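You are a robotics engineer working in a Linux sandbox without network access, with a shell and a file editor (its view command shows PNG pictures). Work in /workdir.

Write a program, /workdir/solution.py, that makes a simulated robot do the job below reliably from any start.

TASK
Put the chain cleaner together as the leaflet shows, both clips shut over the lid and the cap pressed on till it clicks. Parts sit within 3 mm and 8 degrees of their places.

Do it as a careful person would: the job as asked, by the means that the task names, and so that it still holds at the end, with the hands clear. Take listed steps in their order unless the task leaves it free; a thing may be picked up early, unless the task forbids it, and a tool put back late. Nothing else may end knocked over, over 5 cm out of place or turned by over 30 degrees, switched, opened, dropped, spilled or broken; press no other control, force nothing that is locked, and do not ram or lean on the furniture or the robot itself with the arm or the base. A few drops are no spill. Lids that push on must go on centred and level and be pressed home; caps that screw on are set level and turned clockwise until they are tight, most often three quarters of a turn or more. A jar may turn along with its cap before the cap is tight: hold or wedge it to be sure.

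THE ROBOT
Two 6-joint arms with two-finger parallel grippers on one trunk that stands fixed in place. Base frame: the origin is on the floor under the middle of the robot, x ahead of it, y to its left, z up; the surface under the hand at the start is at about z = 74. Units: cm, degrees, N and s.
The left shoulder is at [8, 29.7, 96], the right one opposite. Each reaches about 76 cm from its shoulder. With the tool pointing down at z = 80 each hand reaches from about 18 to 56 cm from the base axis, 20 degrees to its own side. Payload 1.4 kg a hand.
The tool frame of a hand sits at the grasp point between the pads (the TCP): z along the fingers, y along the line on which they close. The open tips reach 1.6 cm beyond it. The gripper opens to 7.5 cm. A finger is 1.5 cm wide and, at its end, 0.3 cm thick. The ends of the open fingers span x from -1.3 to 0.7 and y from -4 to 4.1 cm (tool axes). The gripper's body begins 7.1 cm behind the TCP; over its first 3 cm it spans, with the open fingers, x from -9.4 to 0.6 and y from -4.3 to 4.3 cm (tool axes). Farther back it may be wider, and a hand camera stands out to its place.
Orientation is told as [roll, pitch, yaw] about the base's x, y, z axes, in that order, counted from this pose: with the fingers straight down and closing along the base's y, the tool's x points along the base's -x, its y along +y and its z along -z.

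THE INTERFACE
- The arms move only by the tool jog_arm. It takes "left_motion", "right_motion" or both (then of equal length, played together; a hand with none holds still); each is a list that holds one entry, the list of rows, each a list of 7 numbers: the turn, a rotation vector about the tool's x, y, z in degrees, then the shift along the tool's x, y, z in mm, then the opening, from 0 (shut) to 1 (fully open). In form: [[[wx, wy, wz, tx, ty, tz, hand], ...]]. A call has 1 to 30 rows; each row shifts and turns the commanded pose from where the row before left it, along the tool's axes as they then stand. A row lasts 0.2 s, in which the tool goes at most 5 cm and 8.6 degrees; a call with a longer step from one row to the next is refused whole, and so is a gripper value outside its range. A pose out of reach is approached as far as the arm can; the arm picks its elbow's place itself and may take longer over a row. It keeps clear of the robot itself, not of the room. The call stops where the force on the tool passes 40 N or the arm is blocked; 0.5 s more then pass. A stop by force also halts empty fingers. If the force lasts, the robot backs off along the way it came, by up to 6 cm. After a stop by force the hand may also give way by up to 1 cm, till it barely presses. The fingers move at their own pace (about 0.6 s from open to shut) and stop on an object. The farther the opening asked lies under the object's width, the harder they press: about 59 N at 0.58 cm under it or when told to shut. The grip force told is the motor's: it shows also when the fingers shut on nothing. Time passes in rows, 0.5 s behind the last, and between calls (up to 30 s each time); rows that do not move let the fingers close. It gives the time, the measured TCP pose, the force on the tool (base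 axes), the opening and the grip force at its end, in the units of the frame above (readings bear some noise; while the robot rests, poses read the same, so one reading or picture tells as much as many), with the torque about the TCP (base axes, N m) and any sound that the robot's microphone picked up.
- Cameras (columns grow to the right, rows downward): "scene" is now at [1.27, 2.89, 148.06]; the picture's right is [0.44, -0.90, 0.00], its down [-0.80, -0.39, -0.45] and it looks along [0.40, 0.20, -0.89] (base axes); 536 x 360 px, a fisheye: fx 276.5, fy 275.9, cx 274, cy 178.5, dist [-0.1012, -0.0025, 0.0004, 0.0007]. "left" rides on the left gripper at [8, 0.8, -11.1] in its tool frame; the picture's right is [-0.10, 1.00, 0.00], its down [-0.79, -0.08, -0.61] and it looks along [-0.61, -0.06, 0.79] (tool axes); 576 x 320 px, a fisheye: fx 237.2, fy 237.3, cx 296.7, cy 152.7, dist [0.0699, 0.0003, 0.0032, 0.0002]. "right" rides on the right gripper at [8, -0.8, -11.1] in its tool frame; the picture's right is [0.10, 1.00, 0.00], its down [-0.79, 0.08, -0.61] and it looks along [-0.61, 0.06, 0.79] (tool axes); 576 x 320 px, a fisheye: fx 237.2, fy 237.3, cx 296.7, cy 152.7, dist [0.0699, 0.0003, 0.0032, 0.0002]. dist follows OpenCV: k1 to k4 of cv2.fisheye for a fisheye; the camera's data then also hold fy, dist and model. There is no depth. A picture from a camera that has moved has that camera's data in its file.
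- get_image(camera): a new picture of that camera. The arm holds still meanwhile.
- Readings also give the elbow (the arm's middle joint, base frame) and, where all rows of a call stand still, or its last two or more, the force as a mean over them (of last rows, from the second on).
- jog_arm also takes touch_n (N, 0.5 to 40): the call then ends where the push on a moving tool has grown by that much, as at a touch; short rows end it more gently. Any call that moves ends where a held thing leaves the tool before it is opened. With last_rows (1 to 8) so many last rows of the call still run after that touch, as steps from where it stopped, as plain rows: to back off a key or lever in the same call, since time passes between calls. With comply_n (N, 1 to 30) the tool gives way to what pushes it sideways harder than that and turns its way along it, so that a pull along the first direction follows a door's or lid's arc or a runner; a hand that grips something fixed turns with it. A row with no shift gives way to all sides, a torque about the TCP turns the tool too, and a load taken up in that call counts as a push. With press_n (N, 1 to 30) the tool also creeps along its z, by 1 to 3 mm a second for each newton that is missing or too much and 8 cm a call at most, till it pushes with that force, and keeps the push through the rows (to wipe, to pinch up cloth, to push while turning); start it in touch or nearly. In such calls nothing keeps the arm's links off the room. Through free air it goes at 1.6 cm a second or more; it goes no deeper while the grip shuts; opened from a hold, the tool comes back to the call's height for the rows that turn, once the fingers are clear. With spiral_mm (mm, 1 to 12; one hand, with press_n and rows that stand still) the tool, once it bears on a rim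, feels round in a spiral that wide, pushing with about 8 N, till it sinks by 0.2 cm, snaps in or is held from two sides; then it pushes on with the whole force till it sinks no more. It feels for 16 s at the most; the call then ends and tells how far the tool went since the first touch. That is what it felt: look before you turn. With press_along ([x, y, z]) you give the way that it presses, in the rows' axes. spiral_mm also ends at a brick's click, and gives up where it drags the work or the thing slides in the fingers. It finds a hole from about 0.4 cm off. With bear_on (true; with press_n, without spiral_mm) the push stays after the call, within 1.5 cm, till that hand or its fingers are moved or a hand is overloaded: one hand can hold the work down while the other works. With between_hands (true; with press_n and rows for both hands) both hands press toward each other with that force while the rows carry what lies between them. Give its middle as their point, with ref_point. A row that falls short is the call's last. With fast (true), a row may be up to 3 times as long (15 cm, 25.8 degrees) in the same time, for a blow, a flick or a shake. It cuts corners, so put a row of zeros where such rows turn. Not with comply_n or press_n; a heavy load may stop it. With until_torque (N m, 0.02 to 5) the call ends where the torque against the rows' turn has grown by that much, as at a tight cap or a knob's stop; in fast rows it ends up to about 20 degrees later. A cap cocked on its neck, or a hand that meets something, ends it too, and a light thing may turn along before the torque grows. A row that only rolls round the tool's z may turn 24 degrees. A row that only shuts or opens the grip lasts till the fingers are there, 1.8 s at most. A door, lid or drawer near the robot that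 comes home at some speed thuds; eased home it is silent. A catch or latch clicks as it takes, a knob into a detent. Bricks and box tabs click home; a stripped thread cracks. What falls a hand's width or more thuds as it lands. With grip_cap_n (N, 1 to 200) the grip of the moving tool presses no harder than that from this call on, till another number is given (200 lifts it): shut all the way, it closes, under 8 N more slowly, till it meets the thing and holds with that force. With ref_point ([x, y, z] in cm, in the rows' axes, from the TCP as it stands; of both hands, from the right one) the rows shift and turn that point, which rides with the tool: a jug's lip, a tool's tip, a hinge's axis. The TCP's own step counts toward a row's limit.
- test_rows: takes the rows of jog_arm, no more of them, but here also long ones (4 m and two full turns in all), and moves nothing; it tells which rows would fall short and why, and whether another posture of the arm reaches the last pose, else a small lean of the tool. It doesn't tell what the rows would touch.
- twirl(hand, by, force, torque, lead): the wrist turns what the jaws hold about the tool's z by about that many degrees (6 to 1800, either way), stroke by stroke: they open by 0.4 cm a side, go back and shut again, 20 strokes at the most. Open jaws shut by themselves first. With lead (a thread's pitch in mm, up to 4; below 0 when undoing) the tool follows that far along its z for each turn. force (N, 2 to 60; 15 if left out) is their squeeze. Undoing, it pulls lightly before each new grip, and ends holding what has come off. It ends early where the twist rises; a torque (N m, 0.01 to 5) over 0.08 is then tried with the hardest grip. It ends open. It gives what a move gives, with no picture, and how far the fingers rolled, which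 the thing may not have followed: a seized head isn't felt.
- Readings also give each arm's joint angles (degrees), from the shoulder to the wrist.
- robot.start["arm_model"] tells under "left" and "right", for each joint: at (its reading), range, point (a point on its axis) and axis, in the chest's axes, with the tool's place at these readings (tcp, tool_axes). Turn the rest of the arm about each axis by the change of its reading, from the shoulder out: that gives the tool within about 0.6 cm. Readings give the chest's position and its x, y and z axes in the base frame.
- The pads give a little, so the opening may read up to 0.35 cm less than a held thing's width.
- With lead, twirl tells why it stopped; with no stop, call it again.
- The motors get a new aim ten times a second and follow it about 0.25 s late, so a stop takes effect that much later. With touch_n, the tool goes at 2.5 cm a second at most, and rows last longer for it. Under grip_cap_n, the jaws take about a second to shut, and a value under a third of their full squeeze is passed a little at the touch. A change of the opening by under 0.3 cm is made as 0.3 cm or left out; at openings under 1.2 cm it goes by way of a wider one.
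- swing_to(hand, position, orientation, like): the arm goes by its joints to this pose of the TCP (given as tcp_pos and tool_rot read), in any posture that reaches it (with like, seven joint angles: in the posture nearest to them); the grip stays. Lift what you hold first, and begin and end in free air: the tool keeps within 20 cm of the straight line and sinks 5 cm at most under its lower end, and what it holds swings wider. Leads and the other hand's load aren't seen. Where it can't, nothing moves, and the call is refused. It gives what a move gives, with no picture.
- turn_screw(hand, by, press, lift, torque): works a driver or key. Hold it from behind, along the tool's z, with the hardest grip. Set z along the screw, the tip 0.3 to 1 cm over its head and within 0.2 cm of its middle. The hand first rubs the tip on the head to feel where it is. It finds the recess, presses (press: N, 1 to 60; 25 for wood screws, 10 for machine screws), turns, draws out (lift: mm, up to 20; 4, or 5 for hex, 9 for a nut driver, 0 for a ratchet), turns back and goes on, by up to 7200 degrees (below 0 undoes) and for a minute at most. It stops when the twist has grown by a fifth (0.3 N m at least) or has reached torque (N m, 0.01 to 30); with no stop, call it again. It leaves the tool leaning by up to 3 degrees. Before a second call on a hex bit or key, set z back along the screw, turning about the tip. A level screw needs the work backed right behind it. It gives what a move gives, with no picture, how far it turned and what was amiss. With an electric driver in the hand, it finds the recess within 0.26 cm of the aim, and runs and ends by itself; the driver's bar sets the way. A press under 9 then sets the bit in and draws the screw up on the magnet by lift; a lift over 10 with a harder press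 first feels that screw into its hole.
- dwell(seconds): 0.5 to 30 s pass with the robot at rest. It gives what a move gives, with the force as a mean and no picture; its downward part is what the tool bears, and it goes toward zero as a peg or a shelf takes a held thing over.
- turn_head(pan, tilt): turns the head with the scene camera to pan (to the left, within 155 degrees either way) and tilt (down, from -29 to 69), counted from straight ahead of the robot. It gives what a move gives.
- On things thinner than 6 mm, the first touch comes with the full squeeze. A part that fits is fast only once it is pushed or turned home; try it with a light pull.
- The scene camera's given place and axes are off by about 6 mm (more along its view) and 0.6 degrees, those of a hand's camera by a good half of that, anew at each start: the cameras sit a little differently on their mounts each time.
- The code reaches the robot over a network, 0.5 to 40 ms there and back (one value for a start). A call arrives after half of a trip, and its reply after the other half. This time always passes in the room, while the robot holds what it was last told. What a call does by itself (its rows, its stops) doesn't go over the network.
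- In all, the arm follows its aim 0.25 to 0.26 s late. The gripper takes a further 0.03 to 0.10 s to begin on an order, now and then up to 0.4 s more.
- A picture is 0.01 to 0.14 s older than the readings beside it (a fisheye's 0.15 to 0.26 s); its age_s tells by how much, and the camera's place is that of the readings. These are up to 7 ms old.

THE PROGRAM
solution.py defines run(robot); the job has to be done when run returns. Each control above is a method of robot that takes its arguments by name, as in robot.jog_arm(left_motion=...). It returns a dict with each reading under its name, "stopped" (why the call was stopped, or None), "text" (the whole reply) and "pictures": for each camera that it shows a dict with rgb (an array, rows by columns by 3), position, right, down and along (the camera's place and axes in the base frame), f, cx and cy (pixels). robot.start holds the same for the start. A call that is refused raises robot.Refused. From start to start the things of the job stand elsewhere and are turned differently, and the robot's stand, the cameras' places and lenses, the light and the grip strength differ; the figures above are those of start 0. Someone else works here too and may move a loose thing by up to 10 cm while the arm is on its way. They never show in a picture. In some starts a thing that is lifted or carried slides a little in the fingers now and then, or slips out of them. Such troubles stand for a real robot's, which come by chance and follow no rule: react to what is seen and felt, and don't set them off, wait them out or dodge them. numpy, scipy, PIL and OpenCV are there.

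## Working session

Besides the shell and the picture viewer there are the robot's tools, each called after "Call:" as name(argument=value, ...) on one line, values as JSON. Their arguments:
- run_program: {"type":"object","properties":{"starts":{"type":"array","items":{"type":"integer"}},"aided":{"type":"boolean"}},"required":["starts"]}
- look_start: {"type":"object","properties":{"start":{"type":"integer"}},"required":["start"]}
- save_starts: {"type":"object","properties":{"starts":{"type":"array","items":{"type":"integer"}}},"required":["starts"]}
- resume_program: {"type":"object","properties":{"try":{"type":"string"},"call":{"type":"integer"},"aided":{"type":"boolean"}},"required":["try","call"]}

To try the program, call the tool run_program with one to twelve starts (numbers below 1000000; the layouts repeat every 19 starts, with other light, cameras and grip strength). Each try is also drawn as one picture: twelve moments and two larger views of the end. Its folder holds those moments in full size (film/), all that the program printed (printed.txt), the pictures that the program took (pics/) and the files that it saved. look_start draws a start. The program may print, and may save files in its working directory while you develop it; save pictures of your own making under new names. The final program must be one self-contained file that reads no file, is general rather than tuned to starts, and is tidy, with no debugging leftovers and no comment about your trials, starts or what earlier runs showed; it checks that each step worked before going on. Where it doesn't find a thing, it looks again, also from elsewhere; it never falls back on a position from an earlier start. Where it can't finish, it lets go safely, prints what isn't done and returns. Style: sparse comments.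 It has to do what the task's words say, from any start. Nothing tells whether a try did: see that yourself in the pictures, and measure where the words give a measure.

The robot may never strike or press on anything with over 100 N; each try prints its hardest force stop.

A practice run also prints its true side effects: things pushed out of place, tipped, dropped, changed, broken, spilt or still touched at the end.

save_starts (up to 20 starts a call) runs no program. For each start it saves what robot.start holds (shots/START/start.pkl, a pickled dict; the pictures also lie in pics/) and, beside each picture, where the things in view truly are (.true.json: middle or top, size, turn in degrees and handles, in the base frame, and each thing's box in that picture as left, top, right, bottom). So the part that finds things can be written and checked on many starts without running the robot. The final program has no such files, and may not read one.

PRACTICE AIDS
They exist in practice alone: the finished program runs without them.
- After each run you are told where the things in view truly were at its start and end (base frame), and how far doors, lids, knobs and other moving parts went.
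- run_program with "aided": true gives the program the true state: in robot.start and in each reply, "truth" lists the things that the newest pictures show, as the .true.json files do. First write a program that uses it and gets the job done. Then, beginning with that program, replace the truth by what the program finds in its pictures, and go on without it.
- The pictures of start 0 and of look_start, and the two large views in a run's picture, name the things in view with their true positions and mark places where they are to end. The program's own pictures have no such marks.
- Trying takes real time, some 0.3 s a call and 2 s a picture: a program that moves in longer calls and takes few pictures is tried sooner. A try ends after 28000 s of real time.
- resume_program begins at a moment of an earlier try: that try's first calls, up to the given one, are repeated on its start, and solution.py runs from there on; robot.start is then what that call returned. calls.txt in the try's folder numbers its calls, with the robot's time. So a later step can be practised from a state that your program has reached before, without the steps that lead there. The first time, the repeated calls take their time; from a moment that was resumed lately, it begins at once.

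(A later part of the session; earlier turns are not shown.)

```bash
cd /workdir && cat src/m_job.py
```

```text
# ---------------------------------------------------------------- the job

class Seat:
    """A part's place, how far above it the part meets a rim, and the play that it has there."""

    def __init__(self, place, entry, play, turns, base="tub", tip=(0, 0, 0), span=(0, 0), floor=0.0, dip=0.45,
                 above=((0.2, 0, 0.5),), sight=(0, 1, 0), limits=(0.27, 6)):
        self.place, self.entry, self.play, self.base = shift(*place), entry, np.array(play), base
        self.tolerance = spread(*0.75 * self.play, 0.12, *turns)
        self.tip = shift(*tip)  # the point that goes in first
        self.ends = np.array([(*span, 0)]) * [[1], [-1]]  # from there to both ends that must sink in
        self.floor = floor  # the fingertips stay above this
        self.dip, self.above, self.sight, self.limits = dip, above, sight, limits

    def chance(self, errors, soft):
        x, y, yaw = np.abs(np.moveaxis(errors, -1, 0))
        return sigmoid((self.play[0] - x) / soft) * sigmoid((self.play[1] - y - yaw * self.ends[0, 0]) / soft)


def wheel_seat(x):
    return Seat((x, 0, 4.1), 0.97, (0.12, 0.05), (1.2, 8, 1.5), span=(0, 1.5), floor=4.9)


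SEATS = {
    "magnet": Seat((*CUP, 0.35), 1.05, (0.055, 0.055), (2, 2, 10), limits=(0.33, 12)),
    "sponge": Seat((6.11, 0, 0.35), 3.25, (0.11, 0.12), (1.2, 1.2, 1.5), floor=5.05, above=((-0.25, 0, 1.8), (-0.25, 0, 0.5))),
    "brush 1": wheel_seat(NOTCHES[0]),
    "paddle": wheel_seat(NOTCHES[1]),
    "brush 2": wheel_seat(NOTCHES[2]),
    "handle": Seat((SLOT, -6.75, 0), 2.4, (0.06, 0.07), (1.5, 1.5, 2), tip=(0, 4.3, 0), dip=0.3,
                   above=((0, -0.6, 1.5), (0, -0.6, 0.6), (0.2, -0.05, 0.5)), sight=(-0.75, 0.65, 0), limits=(0.4, 6)),
    "lid": Seat((0, 0, 4.25), 0.55, (0.07, 0.06), (0.8, 0.5, 0.35), span=(7.5, 0), dip=0.35, limits=(0.25, 1.3)),
    "cap": Seat((0, 0, 3.05), 0.62, (0.055, 0.055), (1.5, 1.5, 15), base="lid", dip=0.35, limits=(0.35, 8)),
}
HEAD_VIEWS = ((35, 55), (-18, 55), (10, 55))
GAP = 0.25
SLIM = 1.5


class Job(Hands):
    def __init__(self, robot):
        super().__init__(robot)
        self.site, self.done, self.tried = None, [], False

    def unknown(self):
        return [name for name, thing in self.things.items() if thing.T is None]

    def scan(self, views=HEAD_VIEWS):
        """Maps the table with the head camera. Gives, for each missing thing, places where it may be."""
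        hints = []
        for hand in HANDS:
            self.park(hand)
        for pan, tilt in views:
            self.rig.turn_head(pan, tilt)
            picture = self.rig.look("scene")
            self.finder.map(picture)
            for name in self.unknown():
                hints += [(score, name, T[:3, 3]) for score, T in self.finder.search(picture, name, 6) if score > 0.3]
        return [hint[1:] for hint in sorted(hints, key=lambda h: (h[1] != "tub", -h[0]))]

    def inspect(self, point):
        """Looks at a place from near by, and takes in whatever missing thing shows there."""
        views = [(*self.planner.view(hand, point, lambda d: 1.5 * (1 + d[2]) + 4 * bool(self.held(hand))), hand) for hand in HANDS]
        _, q, hand = min(views, key=lambda v: v[0])
        if q is None:
            return
        self.travel(hand, q, None if self.held(hand) else OPEN)
        self.see(hand, *[name for name, thing in self.things.items() if thing.T is not None and thing.parent is None])
        for name in self.unknown():
            self.finder.identify(self.picture, name)
        self.finder.map(self.picture)

    def search(self, *wanted):
        """Looks till the wanted things are known: where they were, where the head camera hints, then everywhere."""
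        def visit(places):
            looked = []
            for name, point in places:
                if set(wanted) & set(self.unknown()) and name in self.unknown() and all(np.linalg.norm(point - p) > 5 for p in looked):
                    looked.append(point)
                    self.inspect(np.r_[point[:2], TABLE + 1.5])

        visit([(name, self.things[name].last) for name in wanted if self.things[name].last is not None])
        for thorough in (False, True):
            missing = [name for name in wanted if name in self.unknown()]
            if missing:
                visit([hint for hint in self.scan() if hint[0] in missing])
            if missing and thorough:
                spots = self.finder.blind_spots()
                visit([(name, point) for point in spots for name in missing])

    def prepare(self):
        for hand in HANDS:
            self.rig.follow(hand, self.rig.joint_path(hand, [PARK]), OPEN)
            self.see(hand)
        for name, point in self.scan():
            if name in self.unknown() and name == "tub":
                self.inspect(point)
        self.search(*KINDS)

    def need(self, name):
        if name in self.unknown():
            self.search(name)
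        if name in self.unknown():
            raise Failed(f"the {name} was not found")

    def move(self, name, goals, then_fit):
        _, pick, goal = self.planner.transfer(name, goals, then_fit)
        if pick is None:
            raise Failed(f"the {name} is out of reach")
        say("  move", name, pick.hand, round(pick.cost, 1), goal[:2, 3], round(yaw_of(goal)))  #D
        self.take(name, pick)
        self.put_down(pick.hand, name, goal)

    def set_up_tub(self, coming=None):
        """Brings the tub to where the left hand works well and the right one can watch, and clears the place."""
        planner = self.planner
        for _ in range(8):
            self.need("tub")
            tub, site = self.world.pose("tub"), planner.work_pose()
            patience = np.inf if "handle" in self.done else 6 if self.done else 3
            placed = planner.work_cost(tub) < planner.work_cost(site) + patience
            self.site = tub if placed else site
            in_the_way = [name for name in planner.in_the_way(self.site) if not (placed and name == coming)]
            if in_the_way:
                self.move(in_the_way[0], planner.spots(in_the_way[0], self.site)[:150], True)
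            elif placed:
                return
            else:
                self.move("tub", [(0, site)] + [(5 + abs(a) / 60, site @ turn(z=a)) for a in (45, -45, 75, -75, 105, -105)], False)
        raise Failed("the tub could not be set up")

    def fetch(self, name):
        for hop in range(4):
            self.need(name)
            picks = self.planner.picks(name, "left", True)
            if picks and picks[0].cost < 2.5 + 2 * hop:
                return self.take(name, picks[0])
            self.move(name, self.planner.spots(name, self.site)[:150], True)
        raise Failed(f"the {name} could not be taken")

    def watch(self, point, poses, sight=(0, 1, 0)):
        """Sets the right hand's camera to see a point from the front while the left hand is at these poses."""
        front, width = self.world.pose("tub")[:3, :3] @ sight, self.rig.arms["left"].width
        joints = [q for q in (self.rig.solve("left", T) for T in poses) if q is not None] + [self.rig.joints("left")]
        palm = [(None, MODELS["palm"][0], poses[0], None)]
        own = unit(point - apply(poses[0], np.array(LENS)))
        cost, q = self.planner.view("right", point, lambda d: 4 * (d @ own) ** 2 + (1 - d @ front), SLIM,
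                                    [self.planner.balls("left", q, width + 1) for q in joints], palm, aside=38)
        if q is None:
            raise Failed("the right hand finds no place to watch from")
        self.travel("right", q, SLIM)

    def check_work(self, name, hands=HANDS):
        """Updates the part and the tub, and makes sure that both are there."""
        work, there = [name, "tub"] + ["lid"] * (name == "cap"), []
        for hand in hands:
            there.append(self.check_grip(hand, *work) if self.held(hand) == name else self.see(hand, *work))
        if all(not seen["tub"] and not seen.get("lid") for seen in there):
            if not self.finder.identify(self.picture, "tub"):
                self.lose("tub")
            raise Failed("the tub is not where it was")
        return [seen[name] for seen in there]

    def mouth(self, name):
        seat = SEATS[name]
        return self.world.pose(seat.base) @ shift(z=seat.entry) @ seat.place @ seat.tip

    def offset(self, name):
        """The part's error from its mouth in x, y and yaw, and the height of its higher end."""
        T = inv(self.mouth(name)) @ self.world.pose(name) @ SEATS[name].tip
        return np.r_[T[:2, 3], np.radians(yaw_of(T))], apply(T, SEATS[name].ends)[:, 2].max()

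    def engage(self, name):
        """Sets the part down on its opening by the shoulder alone, hop after hop, till it sinks in.
        Each miss tells where the opening is not."""
        rig, thing, seat = self.rig, self.things[name], SEATS[name]
        guesses = self.planner.random.standard_t(4, (3000, 3)) * (0.05, 0.05, 0.001 * seat.ends[0, 0])
        belief, rim = np.ones(len(guesses)), 0.0

        def swung(height):
            return rig.joints("left") + np.eye(6)[1] * (height - self.offset(name)[1]) / down[2]

        for hop in range(30):
            down = rig.arms["left"].kin.jacobian(rig.joints("left"), self.mouth(name)[:3, 3])[:3, 1]
            aim = guesses[(seat.chance(guesses[:500, None] - guesses, 0.02) @ belief).argmax()] * (hop > 0)
            for _ in range(1 if hop else 2):
                if hop % 2 == 0:
                    self.check_work(name)
                goal = shift(*down * GAP / down[2]) @ self.mouth(name) @ pose(rot((0, 0, aim[2])), (*aim[:2], rim))
                n = self.steer("left", thing.T @ seat.tip, goal, seat.tolerance, arc=True)
            inside = rig.tool_at("left", swung(rim - 0.12))
            deeper = shift(*-0.08 * unit(down[:2]), -seat.dip) @ inside
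            rig.follow("left", [swung(rim - 0.12)] * 3 + rig.straight("left", [inside, deeper], 0.15), free=False)
            landed, height = self.offset(name)
            say("    HOP", name, hop, n, 10 * aim * (1, 1, 5.7), 10 * landed * (1, 1, 5.7), round(10 * height, 1))  #D
            self.unsettle("tub", 0.3)
            if height < rim - 0.17:
                self.unsettle("tub")
                self.unsettle(name, 0.5)
                self.check_work(name)
                say("    IN?", round(10 * self.offset(name)[1], 1))  #D
                if self.offset(name)[1] < rim - 0.17:
                    return
            belief *= 1 - 0.8 * seat.chance(landed - guesses, 0.012)
            rim += 0.5 * np.clip(self.offset(name)[1] - rim, -0.05, 0.15)
            rig.follow("left", [swung(rim + GAP + 0.1)])
        raise Failed(f"the {name} does not go in")

    def lower(self, name):
        """Leads an engaged part down to its seat."""
        world, seat, before = self.world, SEATS[name], np.inf
        for push in range(7):
            height = self.offset(name)[1]
            tips = (inv(world.pose(seat.base)) @ world.pose("left") @ shift(z=1.6))[2, 3] - seat.floor
            left = min(height + seat.entry, tips)
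            say("    DOWN", push, round(height + seat.entry, 2), round(tips, 2), self.rig.reply["left_ft_force"])  #D
            if left < 0.14 or left < 0.32 and before - left < 0.04:
                return
            step = min(left + 0.1 + 0.12 * push, max(1.0, left / 2), tips)
            goal = self.mouth(name) @ shift(z=height - step) @ inv(self.things[name].T @ seat.tip)
            self.rig.line("left", [goal], step=0.3, free=False)
            self.unsettle("tub")
            self.unsettle(name, 0.3)
            self.check_work(name)
            before = left
        raise Failed(f"the {name} jams")

    def insert(self, name):
        """Brings the held part into its place and lets it go."""
        thing, seat = self.things[name], SEATS[name]

        def tool(x, y, z):
            return self.mouth(name) @ shift(x, y, z) @ inv(thing.T @ seat.tip)

        checkpoint(self, "insert")  #D
        self.travel("left", shift(z=2.5) @ tool(*seat.above[0]))
        self.unsettle(name, 0.3)
        self.unsettle("tub", 0.3)
        self.check_grip("left", name, "tub")
        self.watch(self.mouth(name)[:3, 3], [tool(0, 0, z) for z in (0, -seat.entry, 3)], seat.sight)
        self.check_work(name)
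        self.rig.line("left", [tool(*point) for point in seat.above])
        self.engage(name)
        self.lower(name)
        self.let_go("left", name, 0.45)
        self.world.put(name, seat.base, seat.place, np.zeros(6))
        self.lift("left", 4)

    def sits(self, name):
        """Looks at a part that was let go, and tells whether it is in its place."""
        seat = SEATS[name]
        self.unsettle("tub", 0.5)
        self.unsettle(name)
        if True not in self.check_work(name):
            self.lose(name)
            raise Failed(f"the {name} is not in its place")
        T, axis = inv(seat.place) @ self.things[name].T, 1 if self.things[name].kind in (*REST, "handle") else 2
        distance, angle = np.linalg.norm((T @ seat.tip - seat.tip)[:3, 3]), np.degrees(np.arccos(min(1, T[axis, axis])))
        say("    SEATED", name, 10 * (T @ seat.tip - seat.tip)[:3, 3], round(angle, 1))  #D
        return distance < seat.limits[0] and angle < seat.limits[1]

    def press(self, name, point, yaw, forces):
        """Presses on a fitted part with the shut fingers, harder and harder till it clicks."""
        rig, world, tips = self.rig, self.world, shift(z=1.6)

        def goal(up):
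            return shift(*apply(world.pose(name), np.array(point)) + (0, 0, up)) @ turn(z=yaw_of(world.pose("tub")) + yaw) @ pose(DOWN)

        self.travel("left", goal(3) @ inv(tips), 0)
        rig.line("left", [goal(0.7) @ inv(tips)])
        self.check_work(name)
        self.steer("left", tips, goal(0.4), spread(0.12, 0.12, 0.2, 2, 2, 5), arc=True)
        rig.line("left", [goal(-0.1) @ inv(tips)], free=False)
        for force in forces:
            rig.bear_down("left", force, tips[:3, 3])
            say("    PRESS", force, rig.reply["left_ft_force"], 10 * (inv(goal(0)) @ world.pose("left") @ tips)[:3, 3], rig.heard)  #D
            if self.clicked():
                break
        rig.bear_down("left", 0, tips[:3, 3])
        self.lift("left", 3)

    def clicked(self):
        return "snap" in self.rig.heard or "click" in self.rig.heard

    def fit(self, name):
        if self.held("left") != name:
            self.tried = False
            self.set_up_tub(name)
            self.fetch(name)
        self.rig.heard, self.tried = "", True
        self.insert(name)
        placed = self.sits(name)
        if name == "handle" and not placed:
            self.press(name, (0, 2.3, 2.1), 270, (6,))
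            placed = self.sits(name)
        if name == "cap" and placed:
            self.press(name, (0, 0, 1.26), 0, (8, 14, 20, 26, 31))
            placed = self.clicked() and self.sits(name)
        if not placed:
            raise Failed(f"the {name} does not sit right")

    def shut_clip(self, side):
        """Swings a clip up with one finger of the leaning hand, then squeezes it home."""
        rig, world, finger = self.rig, self.world, shift(0, side * OPEN / 2, 1.1)
        width = 3.3 + (3.3 if world.clips[-side] < 5 else 2.48)

        def lip(angle, lean, out=0.0, back=0.0):
            point = apply(clip_pose(side, angle), np.array([0, 0.6, 2.26]))
            return world.pose("tub") @ shift(1.3, *point[1:]) @ turn(x=-side * lean) @ pose(DOWN) @ shift(0, side * out, -back)

        self.need("tub")
        self.travel("left", lip(80, 48, 0.7, 4) @ inv(finger), OPEN)
        for back in (1.5, 0):
            self.check_work("lid", ["left"])
            rig.line("left", [lip(80, 48, 0.5, back) @ inv(finger)])
        self.check_work("lid", ["left"])
        self.steer("left", finger, lip(80, 48, 0.3), spread(0.25, 0.2, 0.2, 3, 3, 3), tries=4)
        stroke = [lip(angle, lean) @ inv(finger) for angle, lean in ((65, 45), (50, 38), (35, 28), (22, 15), (12, 0))]
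        rig.line("left", stroke, step=0.4, free=False)
        world.set_clips({side: 14})
        self.unsettle("tub", 0.5)
        self.see("left", "tub", "lid")
        rig.line("left", [world.pose("tub") @ grasp((1.1, side * (3.3 - width / 2), 5.45), 0.5, 0, 0)], free=False)
        rig.heard = ""
        for force in (15, 25, 36, 48):
            rig.grip("left", 0, force)
            reached = rig.arms["left"].width
            say("    CLIP", side, force, reached, rig.reply["left_grasp_force"], rig.heard)  #D
            if self.clicked() or reached < width:
                break
        rig.grip("left", OPEN)
        self.lift("left", 4)
        self.unsettle("tub")
        if not self.clicked() and abs(reached - width + 0.1) > 0.15:
            raise Failed("a clip does not shut")
        world.set_clips({side: 0})
        self.check_work("lid", ["left"])

    def recover(self, keep=None):
        """Frees the hands and puts down what they hold, except for a part to be tried again."""
        for hand in HANDS:
            name = self.held(hand)
            if name and self.rig.arms[hand].width < 0.6:
                self.lose(name)
            if self.world.pose(hand)[2, 3] < TABLE + 11:
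                if not self.held(hand) and self.rig.arms[hand].opening == 0:
                    self.rig.grip(hand, self.rig.arms[hand].width + 1)
                self.lift(hand, 4)
        for hand in HANDS:
            name = self.held(hand)
            if name and name != keep:
                self.need("tub")
                goals = [(0, self.site)] if name == "tub" else self.planner.spots(name, self.site)[:150]
                goal = self.planner.set_down(name, goals)
                if goal is None:
                    raise Failed(f"there is no place for the {name}")
                self.put_down(hand, name, goal)

    def attempt(self, step, *arguments, tries=6):
        for n in range(tries):
            try:
                if n:
                    again = step == self.fit and n % 2 and self.tried and "tub" not in self.unknown()
                    self.recover(arguments[0] if again and np.abs(self.world.pose("tub") - self.site).max() < 1.5 else None)
                say("STEP", step.__name__, arguments, n)  #D
                checkpoint(self)  #D
                return step(*arguments)
            except Failed as reason:
                say("  FAILED", reason)  #D
                checkpoint(self, "failed")  #D
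                if n == tries - 1:
                    raise
```

```bash
cd /workdir && cat src/k_hands.py
```

```text
# ---------------------------------------------------------------- handling things

SQUEEZE = {"sponge": 12, "cap": 18, "handle": 55, "magnet": 45}
NUDGED = spread(0.25, 0.25, 0.005, 0.05, 0.05, 2)
GRIPPED = spread(0.08, 0.015, 0.08, 0.6, 1.5, 0.6)
SLID = spread(0.12, 0, 0.12, 0, 2.5, 0)
SWUNG = spread(0.08, 0, 0.08, 0, 6, 0)
SUBSETS = [[j for j in range(6) if n >> j & 1] for n in range(1, 64)]


class Hands:
    def __init__(self, robot):
        self.rig = Rig(robot)
        self.world, self.things = self.rig.world, self.rig.world.things
        self.finder = Finder(self.world)
        self.planner = Planner(self.rig, self.finder)

    def held(self, hand):
        return next((name for name, thing in self.things.items() if thing.parent == hand), None)

    def unsettle(self, name, scale=1.0):
        """Allows for a thing having moved, in the ways that it can."""
        thing = self.things[name]
        if thing.parent in HANDS:
            self.world.loosen(name, scale * (SWUNG if name == "handle" else SLID), thing.pads)
        elif thing.parent is None:
            self.world.loosen(name, scale * NUDGED, pose(thing.T[:3, :3].T))
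        else:
            self.world.loosen(name, scale * spread(0.1, 0.1, 0.12, 2, 2, 2))

    def see(self, hand, *names):
        """Takes a picture and updates the things from it. Tells for each whether it was there (None: out of view)."""
        world, names = self.world, [name for name in names if self.things[name].T is not None]
        self.picture = picture = self.rig.look(hand)
        sponge = self.things["sponge"]
        sizes = {"xy"[int(abs(sponge.T[1, 1]) > 0.7)]: self.rig.arms[sponge.parent].width / 2 + 0.02} if sponge.parent in HANDS else {}
        sponge.shape(sponge_model(**sizes) if sizes else MODELS["sponge"])
        x, P, share = world.fit(picture, [hand] + names)
        for name in names:
            if share[name] is not None and (self.things[name].parent == hand or share[name] < 0.55):
                before = world.P.copy()
                self.unsettle(name, 3)
                again = world.fit(picture, [hand] + names)
                if (again[2][name] or 0) > share[name] + 0.1:
                    say("      MOVED", name, round(share[name], 2))  #D
                    x, P, share = again
                else:
                    world.P = before
        there = {name: None if share[name] is None else bool(share[name] > 0.28) for name in names}
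        if False in there.values():
            x, P, _ = world.fit(picture, [hand] + [name for name in names if there[name]])
        world.accept(x, P)
        report(self, hand, share)  #D
        return there

    def travel(self, hand, goal, opening=None):
        """Goes to joint angles or a pose by a clear way; an idle other arm makes room."""
        q = goal if goal.ndim == 1 else self.rig.solve(hand, goal)
        if q is None:
            raise Failed(f"the {hand} hand cannot reach there")
        idle = self.held(other(hand)) is None and np.abs(self.rig.joints(other(hand)) - PARK).max() > 5
        path, apart = self.planner.route(hand, q, opening, 0.1 if idle else 1)
        if apart < 1.8 and idle:
            self.rig.follow(other(hand), self.planner.route(other(hand), PARK, None, 1)[0])
            path = self.planner.route(hand, q, opening, 1)[0]
        self.rig.follow(hand, path, opening)

    def park(self, hand):
        if np.abs(self.rig.joints(hand) - PARK).max() > 5:
            self.rig.follow(hand, self.planner.route(hand, PARK, None, 1)[0])

    def lift(self, hand, height):
        """Raises the hand, drawing it in where it is at the end of its reach."""
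        T = self.world.pose(hand)
        inward = unit(self.rig.arms[hand].kin.foot - T[:2, 3])
        goals = [shift(*inward * d, height) @ T for d in (0, 0.5, 1.5, 3, -2)]
        self.rig.line(hand, [next((G for G in goals if self.rig.solve(hand, G) is not None), goals[0])])

    def miss(self, hand, local, goal, tolerance, arc):
        """Error of a frame on the tool from its goal and what each joint does to it, both in tolerances.
        With arc, it is the error that would remain after the shoulder alone has set the height."""
        T, axes = self.world.pose(hand) @ local, np.kron(np.eye(2), goal[:3, :3].T)
        error = axes @ np.r_[goal[:3, 3] - T[:3, 3], rotvec(goal[:3, :3] @ T[:3, :3].T)]
        J = axes @ self.rig.arms[hand].kin.jacobian(self.rig.joints(hand), apply(inv(self.world.base(hand)[0]), T[:3, 3]))
        M = np.eye(6)
        M[:2, 2] = -arc * J[:2, 1] / J[2, 1]
        return M @ error / tolerance, M @ J / tolerance[:, None]

    def steer(self, hand, local, goal, tolerance, arc=False, tries=8):
        """Joints stop with some scatter, so few are moved at a time, again and again till the error is small."""
        for n in range(tries):
            error, J = self.miss(hand, local, goal, tolerance, arc)
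            say("        steer", error) if VERBOSE else 0  #D
            if np.abs(error).max() < 1:
                return n
            best = (-np.inf, None)
            for joints in SUBSETS:
                A, step = J[:, joints], np.zeros(6)
                step[joints] = np.linalg.solve(A.T @ A + 0.05 * np.eye(len(joints)), A.T @ error)
                rest, scatter = np.abs(error - J @ step), np.sqrt((A * A).sum(1) * 0.16 ** 2 + 0.02)
                chance = np.log(special.ndtr((1 - rest) / scatter) - special.ndtr((-1 - rest) / scatter) + 1e-12).sum()
                best = max(best, (chance - 0.1 * rest @ rest, step), key=lambda t: t[0])
            self.rig.follow(hand, [self.rig.joints(hand) + best[1].clip(-2.5, 2.5)], least=0.02)
        return tries

    def confirm(self, hand, name):
        """Makes sure that a loose thing still lies where it was."""
        before = self.world.pose(name)
        near = [n for n, t in self.things.items() if n != name and t.T is not None and t.parent is None
                and np.linalg.norm(t.T[:2, 3] - before[:2, 3]) < (24 if n == "tub" else 12)]
        for n in near + [name]:
            self.unsettle(n, 0.1)
        for n, there in self.see(hand, name, *near).items():
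            if there is False and not self.finder.identify(self.picture, n):
                self.lose(n)
        if self.things[name].T is None:
            raise Failed(f"the {name} is not where it was")
        moved = inv(before) @ self.world.pose(name)
        if np.linalg.norm(moved[:2, 3]) > 2 or abs(wrap(yaw_of(moved))) * (PERIOD.get(self.things[name].kind, 1) > 0) > 20:
            raise Failed(f"the {name} has moved")

    def lose(self, name):
        thing = self.things[name]
        say("    LOST", name)  #D
        if thing.T is not None:
            thing.last = self.world.pose(name)[:3, 3]
        thing.T = thing.parent = None

    def take(self, name, pick):
        hand, rig, world, thing = pick.hand, self.rig, self.world, self.things[name]

        def goal(up=0.0):
            return shift(z=up) @ world.pose(name) @ pick.symmetry @ pick.grip

        self.travel(hand, goal(4), pick.opening)
        self.confirm(hand, name)
        rig.line(hand, [goal(1.8)])
        self.confirm(hand, name)
        self.steer(hand, np.eye(4), goal(1.8), spread(0.25, 0.2, 0.4, 2.5, 3, 3), tries=3)
        rig.line(hand, [goal()])
        self.confirm(hand, name)
        self.steer(hand, shift(z=1.1), goal() @ shift(z=1.1), spread(0.13, 0.12, 0.11, 1.2, 2, 2), tries=6)
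        rig.grip(hand, 0, SQUEEZE.get(thing.kind, 22))
        width = rig.arms[hand].width
        say("    took", name, "width", width, rig.reply[hand + "_grasp_force"])  #D
        if not -(2 if name == "sponge" else 0.55) < width - pick.width < 0.35:
            rig.grip(hand, pick.opening)
            self.unsettle(name, 2)
            raise Failed(f"the {name} is not in the fingers")
        world.hand_over(name, hand, pick.symmetry)
        thing.pads, thing.width = pick.grip @ shift(z=1.1), pick.width
        pads = thing.T @ thing.pads
        squared = pose(rot(np.cross(pads[:3, 1], (0, 1, 0))) @ pads[:3, :3], pads[:3, 3] * (1, 0, 1))
        world.put(name, hand, squared @ inv(thing.pads), np.zeros(6))
        world.loosen(name, GRIPPED, thing.pads)
        self.see(hand, name)
        self.lift(hand, 3)
        self.check_grip(hand, name)

    def let_go(self, hand, name, gap):
        """Opens the fingers till they are clear of a thing by the gap."""
        opening = min(OPEN, self.things[name].width + 2 * gap)
        for _ in range(4):
            self.rig.grip(hand, opening)
            if self.rig.arms[hand].width > opening - 0.25:
                return
            say("    WEDGED", self.rig.arms[hand].width)  #D
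            self.rig.grip(hand, self.rig.arms[hand].width - 0.35)
            self.lift(hand, 0.3)

    def check_grip(self, hand, name, *others):
        self.unsettle(name, 0.07)
        there = self.see(hand, name, *others)
        if self.rig.arms[hand].width < 0.6:
            raise Failed(f"the {name} has slipped")
        return there

    def put_down(self, hand, name, goal):
        rig, world, thing = self.rig, self.world, self.things[name]
        self.travel(hand, shift(z=3) @ goal @ inv(thing.T))
        self.check_grip(hand, name)
        rig.line(hand, [shift(z=0.7) @ goal @ inv(thing.T)])
        self.steer(hand, thing.T, shift(z=0.5) @ goal, spread(0.4, 0.4, 0.3, 1.5, 1.5, 3), tries=4)
        rig.line(hand, [shift(z=TABLE - 0.12 - apply(world.pose(name), thing.cloud())[:, 2].min()) @ world.pose(hand)], free=False)
        T = world.pose(name)
        self.let_go(hand, name, 0.75)
        world.put(name, None, thing.on_table(*T[:2, 3], yaw_of(T)), 2 * NUDGED)
        self.lift(hand, 4)
        self.confirm(hand, name)
```

```bash
cd /workdir && cat src/a_base.py src/b_shapes.py src/c_models.py src/d_picture.py src/e_kin.py
```

```text
"""Assembles the chain cleaner.

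Models of the parts are fitted to edges in the pictures. One Kalman filter holds the
places of the parts together with the errors of the arms and cameras. The left hand
does the work; the right one watches from the side and fetches what lies on its side.
Lengths are in cm, angles in degrees unless a name says otherwise.
"""
from itertools import islice

import cv2
import numpy as np
from scipy import ndimage, special
from scipy.spatial import ConvexHull
from scipy.spatial.transform import Rotation

TABLE = 74.0
HANDS = ("left", "right")
DOWN = np.diag([-1.0, 1.0, -1.0])


class Failed(Exception):
    """A step did not work."""


def unit(v):
    return v / (np.linalg.norm(v, axis=-1, keepdims=True) + 1e-12)


def rot(rotvec):
    return cv2.Rodrigues(np.asarray(rotvec, float))[0]


def rotvec(R):
    return Rotation.from_matrix(R).as_rotvec()


def pose(R=None, p=(0, 0, 0)):
    T = np.eye(4)
    if R is not None:
        T[:3, :3] = R
    T[:3, 3] = p
    return T


def shift(x=0.0, y=0.0, z=0.0):
    return pose(None, (x, y, z))


def turn(x=0.0, y=0.0, z=0.0):
    return pose(rot(np.radians([x, y, z])))


def inv(T):
    return pose(T[:3, :3].T, -T[:3, :3].T @ T[:3, 3])


def apply(T, p):
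    return p @ T[:3, :3].T + T[:3, 3]


def twist(v):
    return pose(rot(v[3:]), v[:3])


def adjoint(T):
    R, (x, y, z) = T[:3, :3], T[:3, 3]
    A = np.zeros((6, 6))
    A[:3, :3] = A[3:, 3:] = R
    A[:3, 3:] = np.array([[0, -z, y], [z, 0, -x], [-y, x, 0]]) @ R
    return A


def yaw_of(T):
    return np.degrees(np.arctan2(-T[0, 1], T[1, 1]))


def tilt_of(T):
    return np.degrees(np.arccos(min(1.0, abs(T[2, 2]))))


def wrap(angle, period=360.0):
    return (angle + period / 2) % period - period / 2


def sigmoid(x):
    return 1 / (1 + np.exp(-np.clip(x, -30, 30)))


def sample(image, uv):
    uv = np.asarray(uv, np.float32)
    flat = uv.reshape(-1, 2)
    flat = np.pad(flat, ((0, 256 - len(flat) % 256), (0, 0))).reshape(-1, 256, 2)
    out = cv2.remap(image, flat, None, cv2.INTER_LINEAR, borderMode=cv2.BORDER_REPLICATE)
    return out.reshape(-1, *image.shape[2:])[:uv.size // 2].reshape(uv.shape[:-1] + image.shape[2:])


# ---------------------------------------------------------------- shapes

def box(x0, x1, y0, y1, z0, z1):
    return np.array([[x, y, z] for x in (x0, x1) for y in (y0, y1) for z in (z0, z1)], float)


def lathe(profile, at=(0, 0, 0), axis=2, n=24):
    a = (np.arange(n) + 0.5) * 2 * np.pi / n
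    rings = [np.c_[1.004 * r * np.cos(a), 1.004 * r * np.sin(a), np.full(n, h)] for r, h in profile]
    return np.roll(np.concatenate(rings), axis + 1, 1) + at


def tube(inner, outer, height, at, n=20):
    a = np.arange(n + 1) * 2 * np.pi / n
    return [np.array([[r * np.cos(t), r * np.sin(t), z] for r in (inner, outer) for t in a[i:i + 2]
                      for z in (0, height)]) + at for i in range(n)]


class Solid:
    """A union of convex pieces of one colour, with points along its edges."""

    def __init__(self, colour, pieces, keep=None, step=0.17):
        self.colour, self.corners = colour, np.concatenate(pieces)
        planes, edges = [], []
        for v in pieces:
            hull = ConvexHull(v)
            eq = hull.equations
            face = (np.abs(eq[:, None] - eq[None]).max(2) < 1e-5).argmax(1)
            planes.append(eq[np.unique(face)])
            for i, k in np.ndindex(hull.neighbors.shape):
                j = hull.neighbors[i, k]
                if i < j and face[i] != face[j]:
                    a, b = v[np.delete(hull.simplices[i], k)]
                    n = max(1, round(np.linalg.norm(b - a) / step))
                    along = a + (np.arange(n)[:, None] + 0.5) / n * (b - a)
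                    edges.append(np.c_[along, np.tile(np.r_[unit(b - a), eq[i, :3], eq[j, :3]], (n, 1))])
        self.planes = np.concatenate(planes)
        self.starts = np.cumsum([0] + [len(p) for p in planes[:-1]])
        self.centre = (self.corners.min(0) + self.corners.max(0)) / 2
        self.radius = np.linalg.norm(self.corners - self.centre, axis=1).max()
        edges = np.concatenate(edges)
        mix = np.linspace(0, 1, 7)[:, None, None, None]
        cloud = np.concatenate([self.corners, edges[:, :3]] + [(mix * v + (1 - mix) * v[:, None]).reshape(-1, 3) for v in pieces])
        self.cloud = cloud[np.unique(np.rint(cloud / (0.3 + 0.05 * self.radius)), axis=0, return_index=True)[1]]
        p, _, n1, n2 = np.split(edges, 4, 1)
        real = np.ones(len(p), bool) if keep is None else keep(p)
        for a, b in ((n1, n2), (n2, n1)):
            real &= self.distance(p + 0.01 * unit(b - a * (a * b).sum(1, keepdims=True)) - 0.002 * a) > 0
        self.points, self.tangents, self.n1, self.n2 = np.split(edges[real], 4, 1)

    def distance(self, p):
        return np.maximum.reduceat(p @ self.planes[:, :3].T + self.planes[:, 3], self.starts, 1).min(1)

    def hit(self, eye, rays):
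        """How far along each ray the solid begins, in lengths of that ray."""
        out = np.full(len(rays), np.inf)
        near = np.linalg.norm(np.cross(unit(rays), self.centre - eye), axis=1) < self.radius
        if near.any():
            slope = rays[near] @ self.planes[:, :3].T + 1e-12
            t = -(self.planes[:, :3] @ eye + self.planes[:, 3]) / slope
            enter = np.maximum.reduceat(np.where(slope < 0, t, 0), self.starts, 1)
            leave = np.minimum.reduceat(np.where(slope > 0, t, 1e9), self.starts, 1)
            out[near] = np.where(enter < leave, enter, np.inf).min(1)
        return out

    def edges(self, eye, creases=True):
        """Edge points that face the eye: place, outward direction, and whether on an outline."""
        view = self.points - eye
        a, b = (view * self.n1).sum(1), (view * self.n2).sum(1)
        outline = a * b < 0
        k = outline | (creases & (a < 0) & ((self.n1 * self.n2).sum(1) < 0.8))
        out = unit(np.cross(view[k], self.tangents[k]))
        out *= np.where((out * (self.n1 + self.n2)[k]).sum(1) < 0, -1, 1)[:, None]
        lift = np.where(outline[k, None], out, (self.n1 + self.n2)[k])
        return self.points[k] + 0.004 * lift, out, outline[k]


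# The tub's x points to the sponge's end; the cup and the handle's slot are on its -y wall.
RIM = 4.8
NOTCHES = (-5.0, -1.1, 2.8)
CUP = (5.5, -3.27)
SLOT = -4.2
HINGE = (0.8, 2.7, 3.4)


def tub_model():
    pieces = [box(-7.5, 7.5, -2.2, 2.2, 0, 0.3), box(4.68, 5.02, -2.1, 2.1, 0, 3.6)] + tube(0.87, 1.16, 1.38, (*CUP, 0))
    xs = [-7.5] + [x + s * 0.37 for x in NOTCHES for s in (-1, 1)] + [7.5]
    for s in (-1, 1):
        pieces += [box(-7.5, 7.5, s * 1.9, s * 2.2, 0, 3.8), box(s * 7.2, s * 7.5, -2.2, 2.2, 0, 3.71),
                   box(SLOT + s * 0.95, SLOT + s * 1.25, -2.98, -2.1, 0, 2.52),
                   box(SLOT + s * 0.5, SLOT + s * 1.25, -2.98, -2.7, 0, 2.52)]
        pieces += [box(xs[i], xs[i + 1], s * 1.9, s * 2.2, 3.7, RIM) for i in (0, 2, 4, 6)]
        for k in (-1, 1):
            pieces += [box(s * 7.2, s * 7.5, k * 0.74, k * 2.2, 3.6, RIM),
                       box(HINGE[0] + s * 1.17, HINGE[0] + s * 1.44, k * 2.1, k * 2.82, 3.15, 3.6)]
    return [Solid("blue", pieces)]


def finger_model(side):
    def plate(*outline):
        return np.array([[x, side * y, z] for x, z in outline
                         for y in (np.interp(z, (-5.5, 1.6), (0.34, -0.03)), np.interp(z, (-5.5, -1, 1.6), (2.62, 0.79, 0.33)))])

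    pieces = [plate((0.55, 1.6), (-0.53, 1.6), (-3.09, -1), (0.575, -1)), plate((0.575, -1), (-3.09, -1), (-9.4, -5.5), (0.62, -5.5)),
              plate((-5, -2), (-9.6, -3.8), (-9.6, -5.5), (-5, -5.5)), box(-9.6, 0.6, side * 0.34, side * 2.62, -7, -5.5)]
    return [Solid("grey", pieces, keep=lambda p: (p[:, 2] > -5.2) & (p[:, 0] > -3.7))]


def drum(radius, half):
    return lathe([(radius, -half), (radius, half)], axis=1, n=24 if radius > 1 else 16)


def sponge_model(x=0.94, y=1.76):
    return [Solid("yellow", [box(-x, x, -y, y, 0.03, 5.34)])]


AXLE = [drum(0.44, 1.85), drum(0.29, 2.17)]
MODELS = {
    "tub": tub_model(),
    "clip": [Solid("orange", [box(-1.17, 1.17, -0.17, 0.12, -0.16, 2.26), box(-1.17, 1.17, -0.49, 0.6, 2.0, 2.26)])],
    "brush": [Solid("black", [drum(1.64, 0.88)]), Solid("pale", AXLE + [drum(0.75, 0.98)])],
    "paddle": [Solid("yellow", AXLE + [drum(1.64, 0.89)])],
    "sponge": sponge_model(),
    "magnet": [Solid("steel", [lathe([(0.79, 2.05), (0.72, 2.19)])]), Solid("mirror", [lathe([(0.78, 0.02), (0.78, 2.05)])])],
    "cap": [Solid("orange", [lathe([(1.06, 0), (1.06, 1.15), (1.0, 1.26)])])],
    "handle": [Solid("black", [lathe([(0.79, -4.45), (1.11, -3.86), (1.0, 3.27), (0.76, 3.56)], (0, 0, 1.1), 1),
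                               box(-0.43, 0.43, 3.3, 4.2, 0.13, 2.16), box(-0.85, 0.85, 4.13, 4.46, 0.13, 2.26)])],
    "lid": [Solid("clear", [box(-7.8, 7.8, s * 0.7, s * 2.48, 0, 1.08) for s in (-1, 1)] + [box(-7.5, 7.5, -2.19, 2.19, 0.9, 2.81)]),
            Solid("blue", [lathe([(0.65, 2.8), (0.65, 3.66)])])],
    "finger+": finger_model(1),
    "finger-": finger_model(-1),
    "palm": [Solid(None, [box(-9.6, 0.9, -4.5, 4.5, -9, -6), lathe([(3.2, -9), (3.2, -24)], (-4.4, 0, 0), n=10)])],
}


# ---------------------------------------------------------------- pictures

SHINY = ("steel", "mirror")


class Picture:
    """A fisheye picture, with colours told relative to the table's wood."""

    def __init__(self, data, wood=None):
        self.focal = np.array([data["f"], data["fy"]], float)
        self.middle = np.array([data["cx"], data["cy"]], float) - 0.5
        self.dist = np.array(data["dist"], float)
        self.lens = np.zeros(4)
        axes = np.array([data["right"], data["down"], data["along"]]).T
        self.given = pose(Rotation.from_matrix(axes).as_matrix(), data["position"])
        self.rgb = cv2.GaussianBlur(data["rgb"].astype(np.float32), (0, 0), 0.6)
        self.size = np.array(self.rgb.shape[1::-1])
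        log = np.log(self.rgb + 6)
        tone = np.dstack([log[..., 0] - log[..., 1], log[..., 2] - log[..., 1], log.mean(2)])
        self.wood = self.find_wood(tone, wood)
        self.red, self.blue, self.light = np.moveaxis(tone - self.wood, 2, 0)
        self.maps = {}

    def find_wood(self, tone, known):
        uv = np.mgrid[:self.size[0]:4, :self.size[1]:4].reshape(2, -1).T
        spot = on_plane(self.given, self.ray(uv), TABLE)
        uv = uv[(np.linalg.norm(spot[:, :2] - (43, 10), axis=1) < 22) & self.shows(uv)]
        tones = tone[uv[:, 1], uv[:, 0]]
        if known is None:
            tones = tones[tones[:, 0] - tones[:, 1] > 0.15]
        else:
            tones = tones[np.abs(tones[:, :2] - known[:2]).max(1) < 0.12]
        if len(tones) < 200:
            return np.array([0.24, -0.36, 4.5], np.float32) if known is None else known
        wood = np.median(tones, 0)
        return wood if known is None else np.r_[known[:2], wood[2]]

    def project(self, p, lens=None):
        lens = self.lens if lens is None else lens
        r = np.hypot(p[..., 0], p[..., 1]) + 1e-9
        t = np.arctan2(r, p[..., 2])
        return p[..., :2] * (t * self.stretch(t, lens) / r)[..., None] * self.focal + self.middle + lens[2:]

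    def stretch(self, t, lens):
        k, u = self.dist, t * t
        return 1 + lens[0] + u * (k[0] + lens[1] + u * (k[1] + u * (k[2] + u * k[3])))

    def ray(self, uv):
        m = (np.asarray(uv, float) - self.middle - self.lens[2:]) / self.focal
        d = np.linalg.norm(m, axis=-1) + 1e-9
        t = d
        for _ in range(8):
            t = np.minimum(d / self.stretch(t, self.lens), 1.6)
        return np.concatenate([m * (np.sin(t) / d)[..., None], np.cos(t)[..., None]], -1)

    def shows(self, uv, border=3):
        inside = ((uv >= border) & (uv < self.size - border - 1)).all(-1)
        return inside & (np.linalg.norm(uv - self.middle, axis=-1) < 255)

    def likeness(self, colour):
        if colour not in self.maps:
            self.maps[colour] = self.classify(colour).astype(np.float32)
        return self.maps[colour]

    def classify(self, colour):
        red, blue, light = self.red, self.blue, self.light
        cool = blue - red

        def over(value, limit, soft):
            return sigmoid((value - limit) / soft)

        if colour == "blue":
            return over(cool, 0.85, 0.1)
        if colour == "clear":
            return over(cool, 0.42, 0.06) * over(-cool, -1.5, 0.1) * over(light, -0.45, 0.1)
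        if colour == "yellow":
            return over(-blue - 1.5 * red, 0.2, 0.04) * over(-red - 0.05 * blue, -0.08, 0.025) * over(-blue, 0.03, 0.03)
        if colour == "orange":
            return over(red, 0.17, 0.03) * over(-blue, -0.1, 0.05)
        if colour == "wood":
            return over(-np.abs(red + 0.6 * blue), -0.1, 0.02) * over(-np.abs(blue), -0.2, 0.03) * over(light, -0.9, 0.1)
        if colour == "table":
            red, blue = (cv2.GaussianBlur(m, (0, 0), 1.2) for m in (red, blue))
            return over(-np.abs(red + 0.3 * blue), -0.045, 0.008) * over(-np.abs(blue + 0.02), -0.09, 0.01)
        if colour in SHINY:
            near = [cv2.medianBlur(np.uint8(np.clip(128 + 100 * m, 0, 255)), 31) / 100 - 1.28 for m in (cool, light)]
            if colour == "steel":
                return over(cool - np.minimum(near[0], 0.08), 0.13, 0.03) * over(-cool, -0.95, 0.08) * over(light, -0.8, 0.1)
            return over(near[1] - light, 0.1, 0.04) * over(-np.abs(cool + 0.15), -0.28, 0.04) * over(light, -1.2, 0.1)
        neutral = over(cool, 0.13, 0.05) * over(-cool, -0.9, 0.08)
        if colour == "black":
            return np.maximum(neutral, over(-np.abs(cool), -0.9, 0.08) * over(-light, 1.0, 0.1)) * over(-light, 0.3, 0.1)
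        if colour == "pale":
            return neutral * over(light, -0.55, 0.1)
        if colour == "paper":
            return over(cool, 0.25, 0.05) * over(light, 0.3, 0.05)
        return neutral * over(cool, 0.22, 0.05) * over(-light, -0.3, 0.1)

    def find_edges(self, uv, normal, reach, colour, outline):
        """The best edge within reach along each normal: its offset and a weight."""
        s = np.arange(-reach - 2, reach + 2.01, 0.5)
        path = uv[:, None] + s[None, :, None] * normal[:, None]
        rgb, like = sample(self.rgb, path), sample(self.likeness(colour), path)
        step, hue = rgb[:, 5:-3] - rgb[:, 3:-5], unit(rgb[:, 4:-4] + 5)
        before, after, s = like[:, :-8], like[:, 8:], s[4:-4]
        if colour in SHINY:
            fits = np.ones_like(before)
        else:
            fits = np.where(outline[:, None], before * (1 - 0.85 * after), before * after)
            step -= 0.6 * outline[:, None, None] * hue * (step * hue).sum(2, keepdims=True)
        g = np.linalg.norm(step, axis=2)
        score = np.zeros_like(g)
        score[:, 1:-1] = (g[:, 1:-1] >= g[:, 2:]) & (g[:, 1:-1] > g[:, :-2])
        score *= fits * g * g / (g * g + 40)
        i = np.arange(len(uv))
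        j = (score * np.sqrt(g) * np.exp(-0.7 * (s / reach) ** 2)).argmax(1).clip(1, len(s) - 2)
        a, b, c = g[i, j - 1], g[i, j], g[i, j + 1]
        return s[j] + 0.25 * np.clip((a - c) / (a - 2 * b + c - 1e-6), -1, 1), score[i, j] * (score[i, j] > 0.12)


def on_plane(camera, rays, z):
    d = rays @ camera[:3, :3].T
    return camera[:3, 3] + d * ((z - camera[2, 3]) / np.minimum(d[..., 2:], -1e-3))


# ---------------------------------------------------------------- arms

JOINTS = [0, 1, 3, 4, 5, 6]


class Kinematics:
    def __init__(self, start, hand):
        model = start["arm_model"][hand]
        chest = np.array(start["chest position"])
        self.at = np.array(model["at"])[JOINTS]
        self.low, self.high = np.array(model["range"], float)[JOINTS].T
        self.points = np.array(model["point"])[JOINTS] + chest
        self.axes = unit(np.array(model["axis"])[JOINTS])
        self.tool = pose(Rotation.from_matrix(np.array(model["tool_axes"]).T).as_matrix(), model["tcp"] + chest)
        self.square = np.array([0, 0, 90, 0, 90, 0.0])
        axes, points, tool = self.chain(self.square)
        wrist = np.array([points[4, 0], points[0, 1], points[5, 2]])
        self.foot, self.shoulder = points[0, :2], points[1, ::2] - (points[0, 0], 0)
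        self.links = np.diff(np.r_[points[1:4], [wrist]][:, ::2], axis=0) @ (1, -1j)
        self.wrist, self.level = apply(inv(tool), wrist), tool[:3, :3]
        self.signs = np.sign(axes.sum(1))

    def chain(self, q):
        T, axes, points = np.eye(4), [], []
        for a, p, angle in zip(self.axes, self.points, np.radians(q - self.at)):
            axes.append(T[:3, :3] @ a)
            points.append(apply(T, p))
            R = rot(a * angle)
            T = T @ pose(R, p - R @ p)
        return np.array(axes), np.array(points), T @ self.tool

    def forward(self, q):
        return self.chain(q)[2]

    def jacobian(self, q, about=None):
        """Motion of a point (the TCP if none is given) and turn in radians, for each joint's degree."""
        axes, points, T = self.chain(q)
        about = T[:3, 3] if about is None else about
        return np.r_[np.cross(axes, about - points).T, axes.T] * np.pi / 180

    def gravity(self, q):
        axes, p, T = self.chain(q)
        masses = ((1.3, (p[1] + p[2]) / 2), (1.0, (p[2] + p[3]) / 2), (0.45, (p[3] + p[4]) / 2),
                  (0.4, p[5]), (0.8, apply(T, np.array([-3.5, 0, -11]))))
        moment = [sum(m * (c - p[j]) for m, c in masses[max(j - 1, 0):]) for j in range(6)]
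        return (np.cross(moment, (0, 0, -0.0981)) * axes).sum(1)

    def inverse(self, T, margin=0.0):
        """The elbow-up joint angles for a pose, or None."""
        wrist = apply(T, self.wrist)
        dx, dy = wrist[:2] - self.foot
        azimuth = np.arctan2(dy, dx)
        R = rot((0, 0, -azimuth)) @ T[:3, :3] @ self.level.T
        pitch, side, roll = np.arctan2(-R[2, 0], R[0, 0]), np.arcsin(R[1, 0].clip(-1, 1)), np.arctan2(-R[1, 2], R[1, 1])
        goal = (np.array([np.hypot(dx, dy), wrist[2]]) - self.shoulder) @ (1, -1j) - self.links[2] * np.exp(1j * pitch)
        (a, b), d = np.abs(self.links[:2]), abs(goal)
        if not abs(a - b) + 1 < d < (a + b) * np.cos(np.radians(4 + margin)):
            return None
        upper = a * np.exp(1j * (np.angle(goal) - np.arccos((a * a + d * d - b * b) / (2 * a * d))))
        lean, fore = np.angle(upper / self.links[0]), np.angle((goal - upper) / self.links[1])
        q = self.square + self.signs * wrap(np.degrees([azimuth, lean, fore - lean, pitch - fore, side, roll]))
        return q if ((q > self.low + margin) & (q < self.high - margin)).all() else None

    def read(self, reply, hand):
        """Joint angles, sharpened with the finer reading of the tool's place."""
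        q = np.array(reply[hand + "_joint angles"])[JOINTS]
        R = Rotation.from_euler("xyz", reply[hand + "_tool_rot"], degrees=True).as_matrix() @ DOWN
        T = self.forward(q)
        weight = np.repeat([1 / 0.006, 1 / np.radians(0.03)], 3)
        J = self.jacobian(q) * weight[:, None]
        miss = np.r_[reply[hand + "_tcp_pos"] - T[:3, 3], rotvec(R @ T[:3, :3].T)] * weight
        return q + np.linalg.solve(J.T @ J + np.eye(6) / 0.03 ** 2, J.T @ miss)
```

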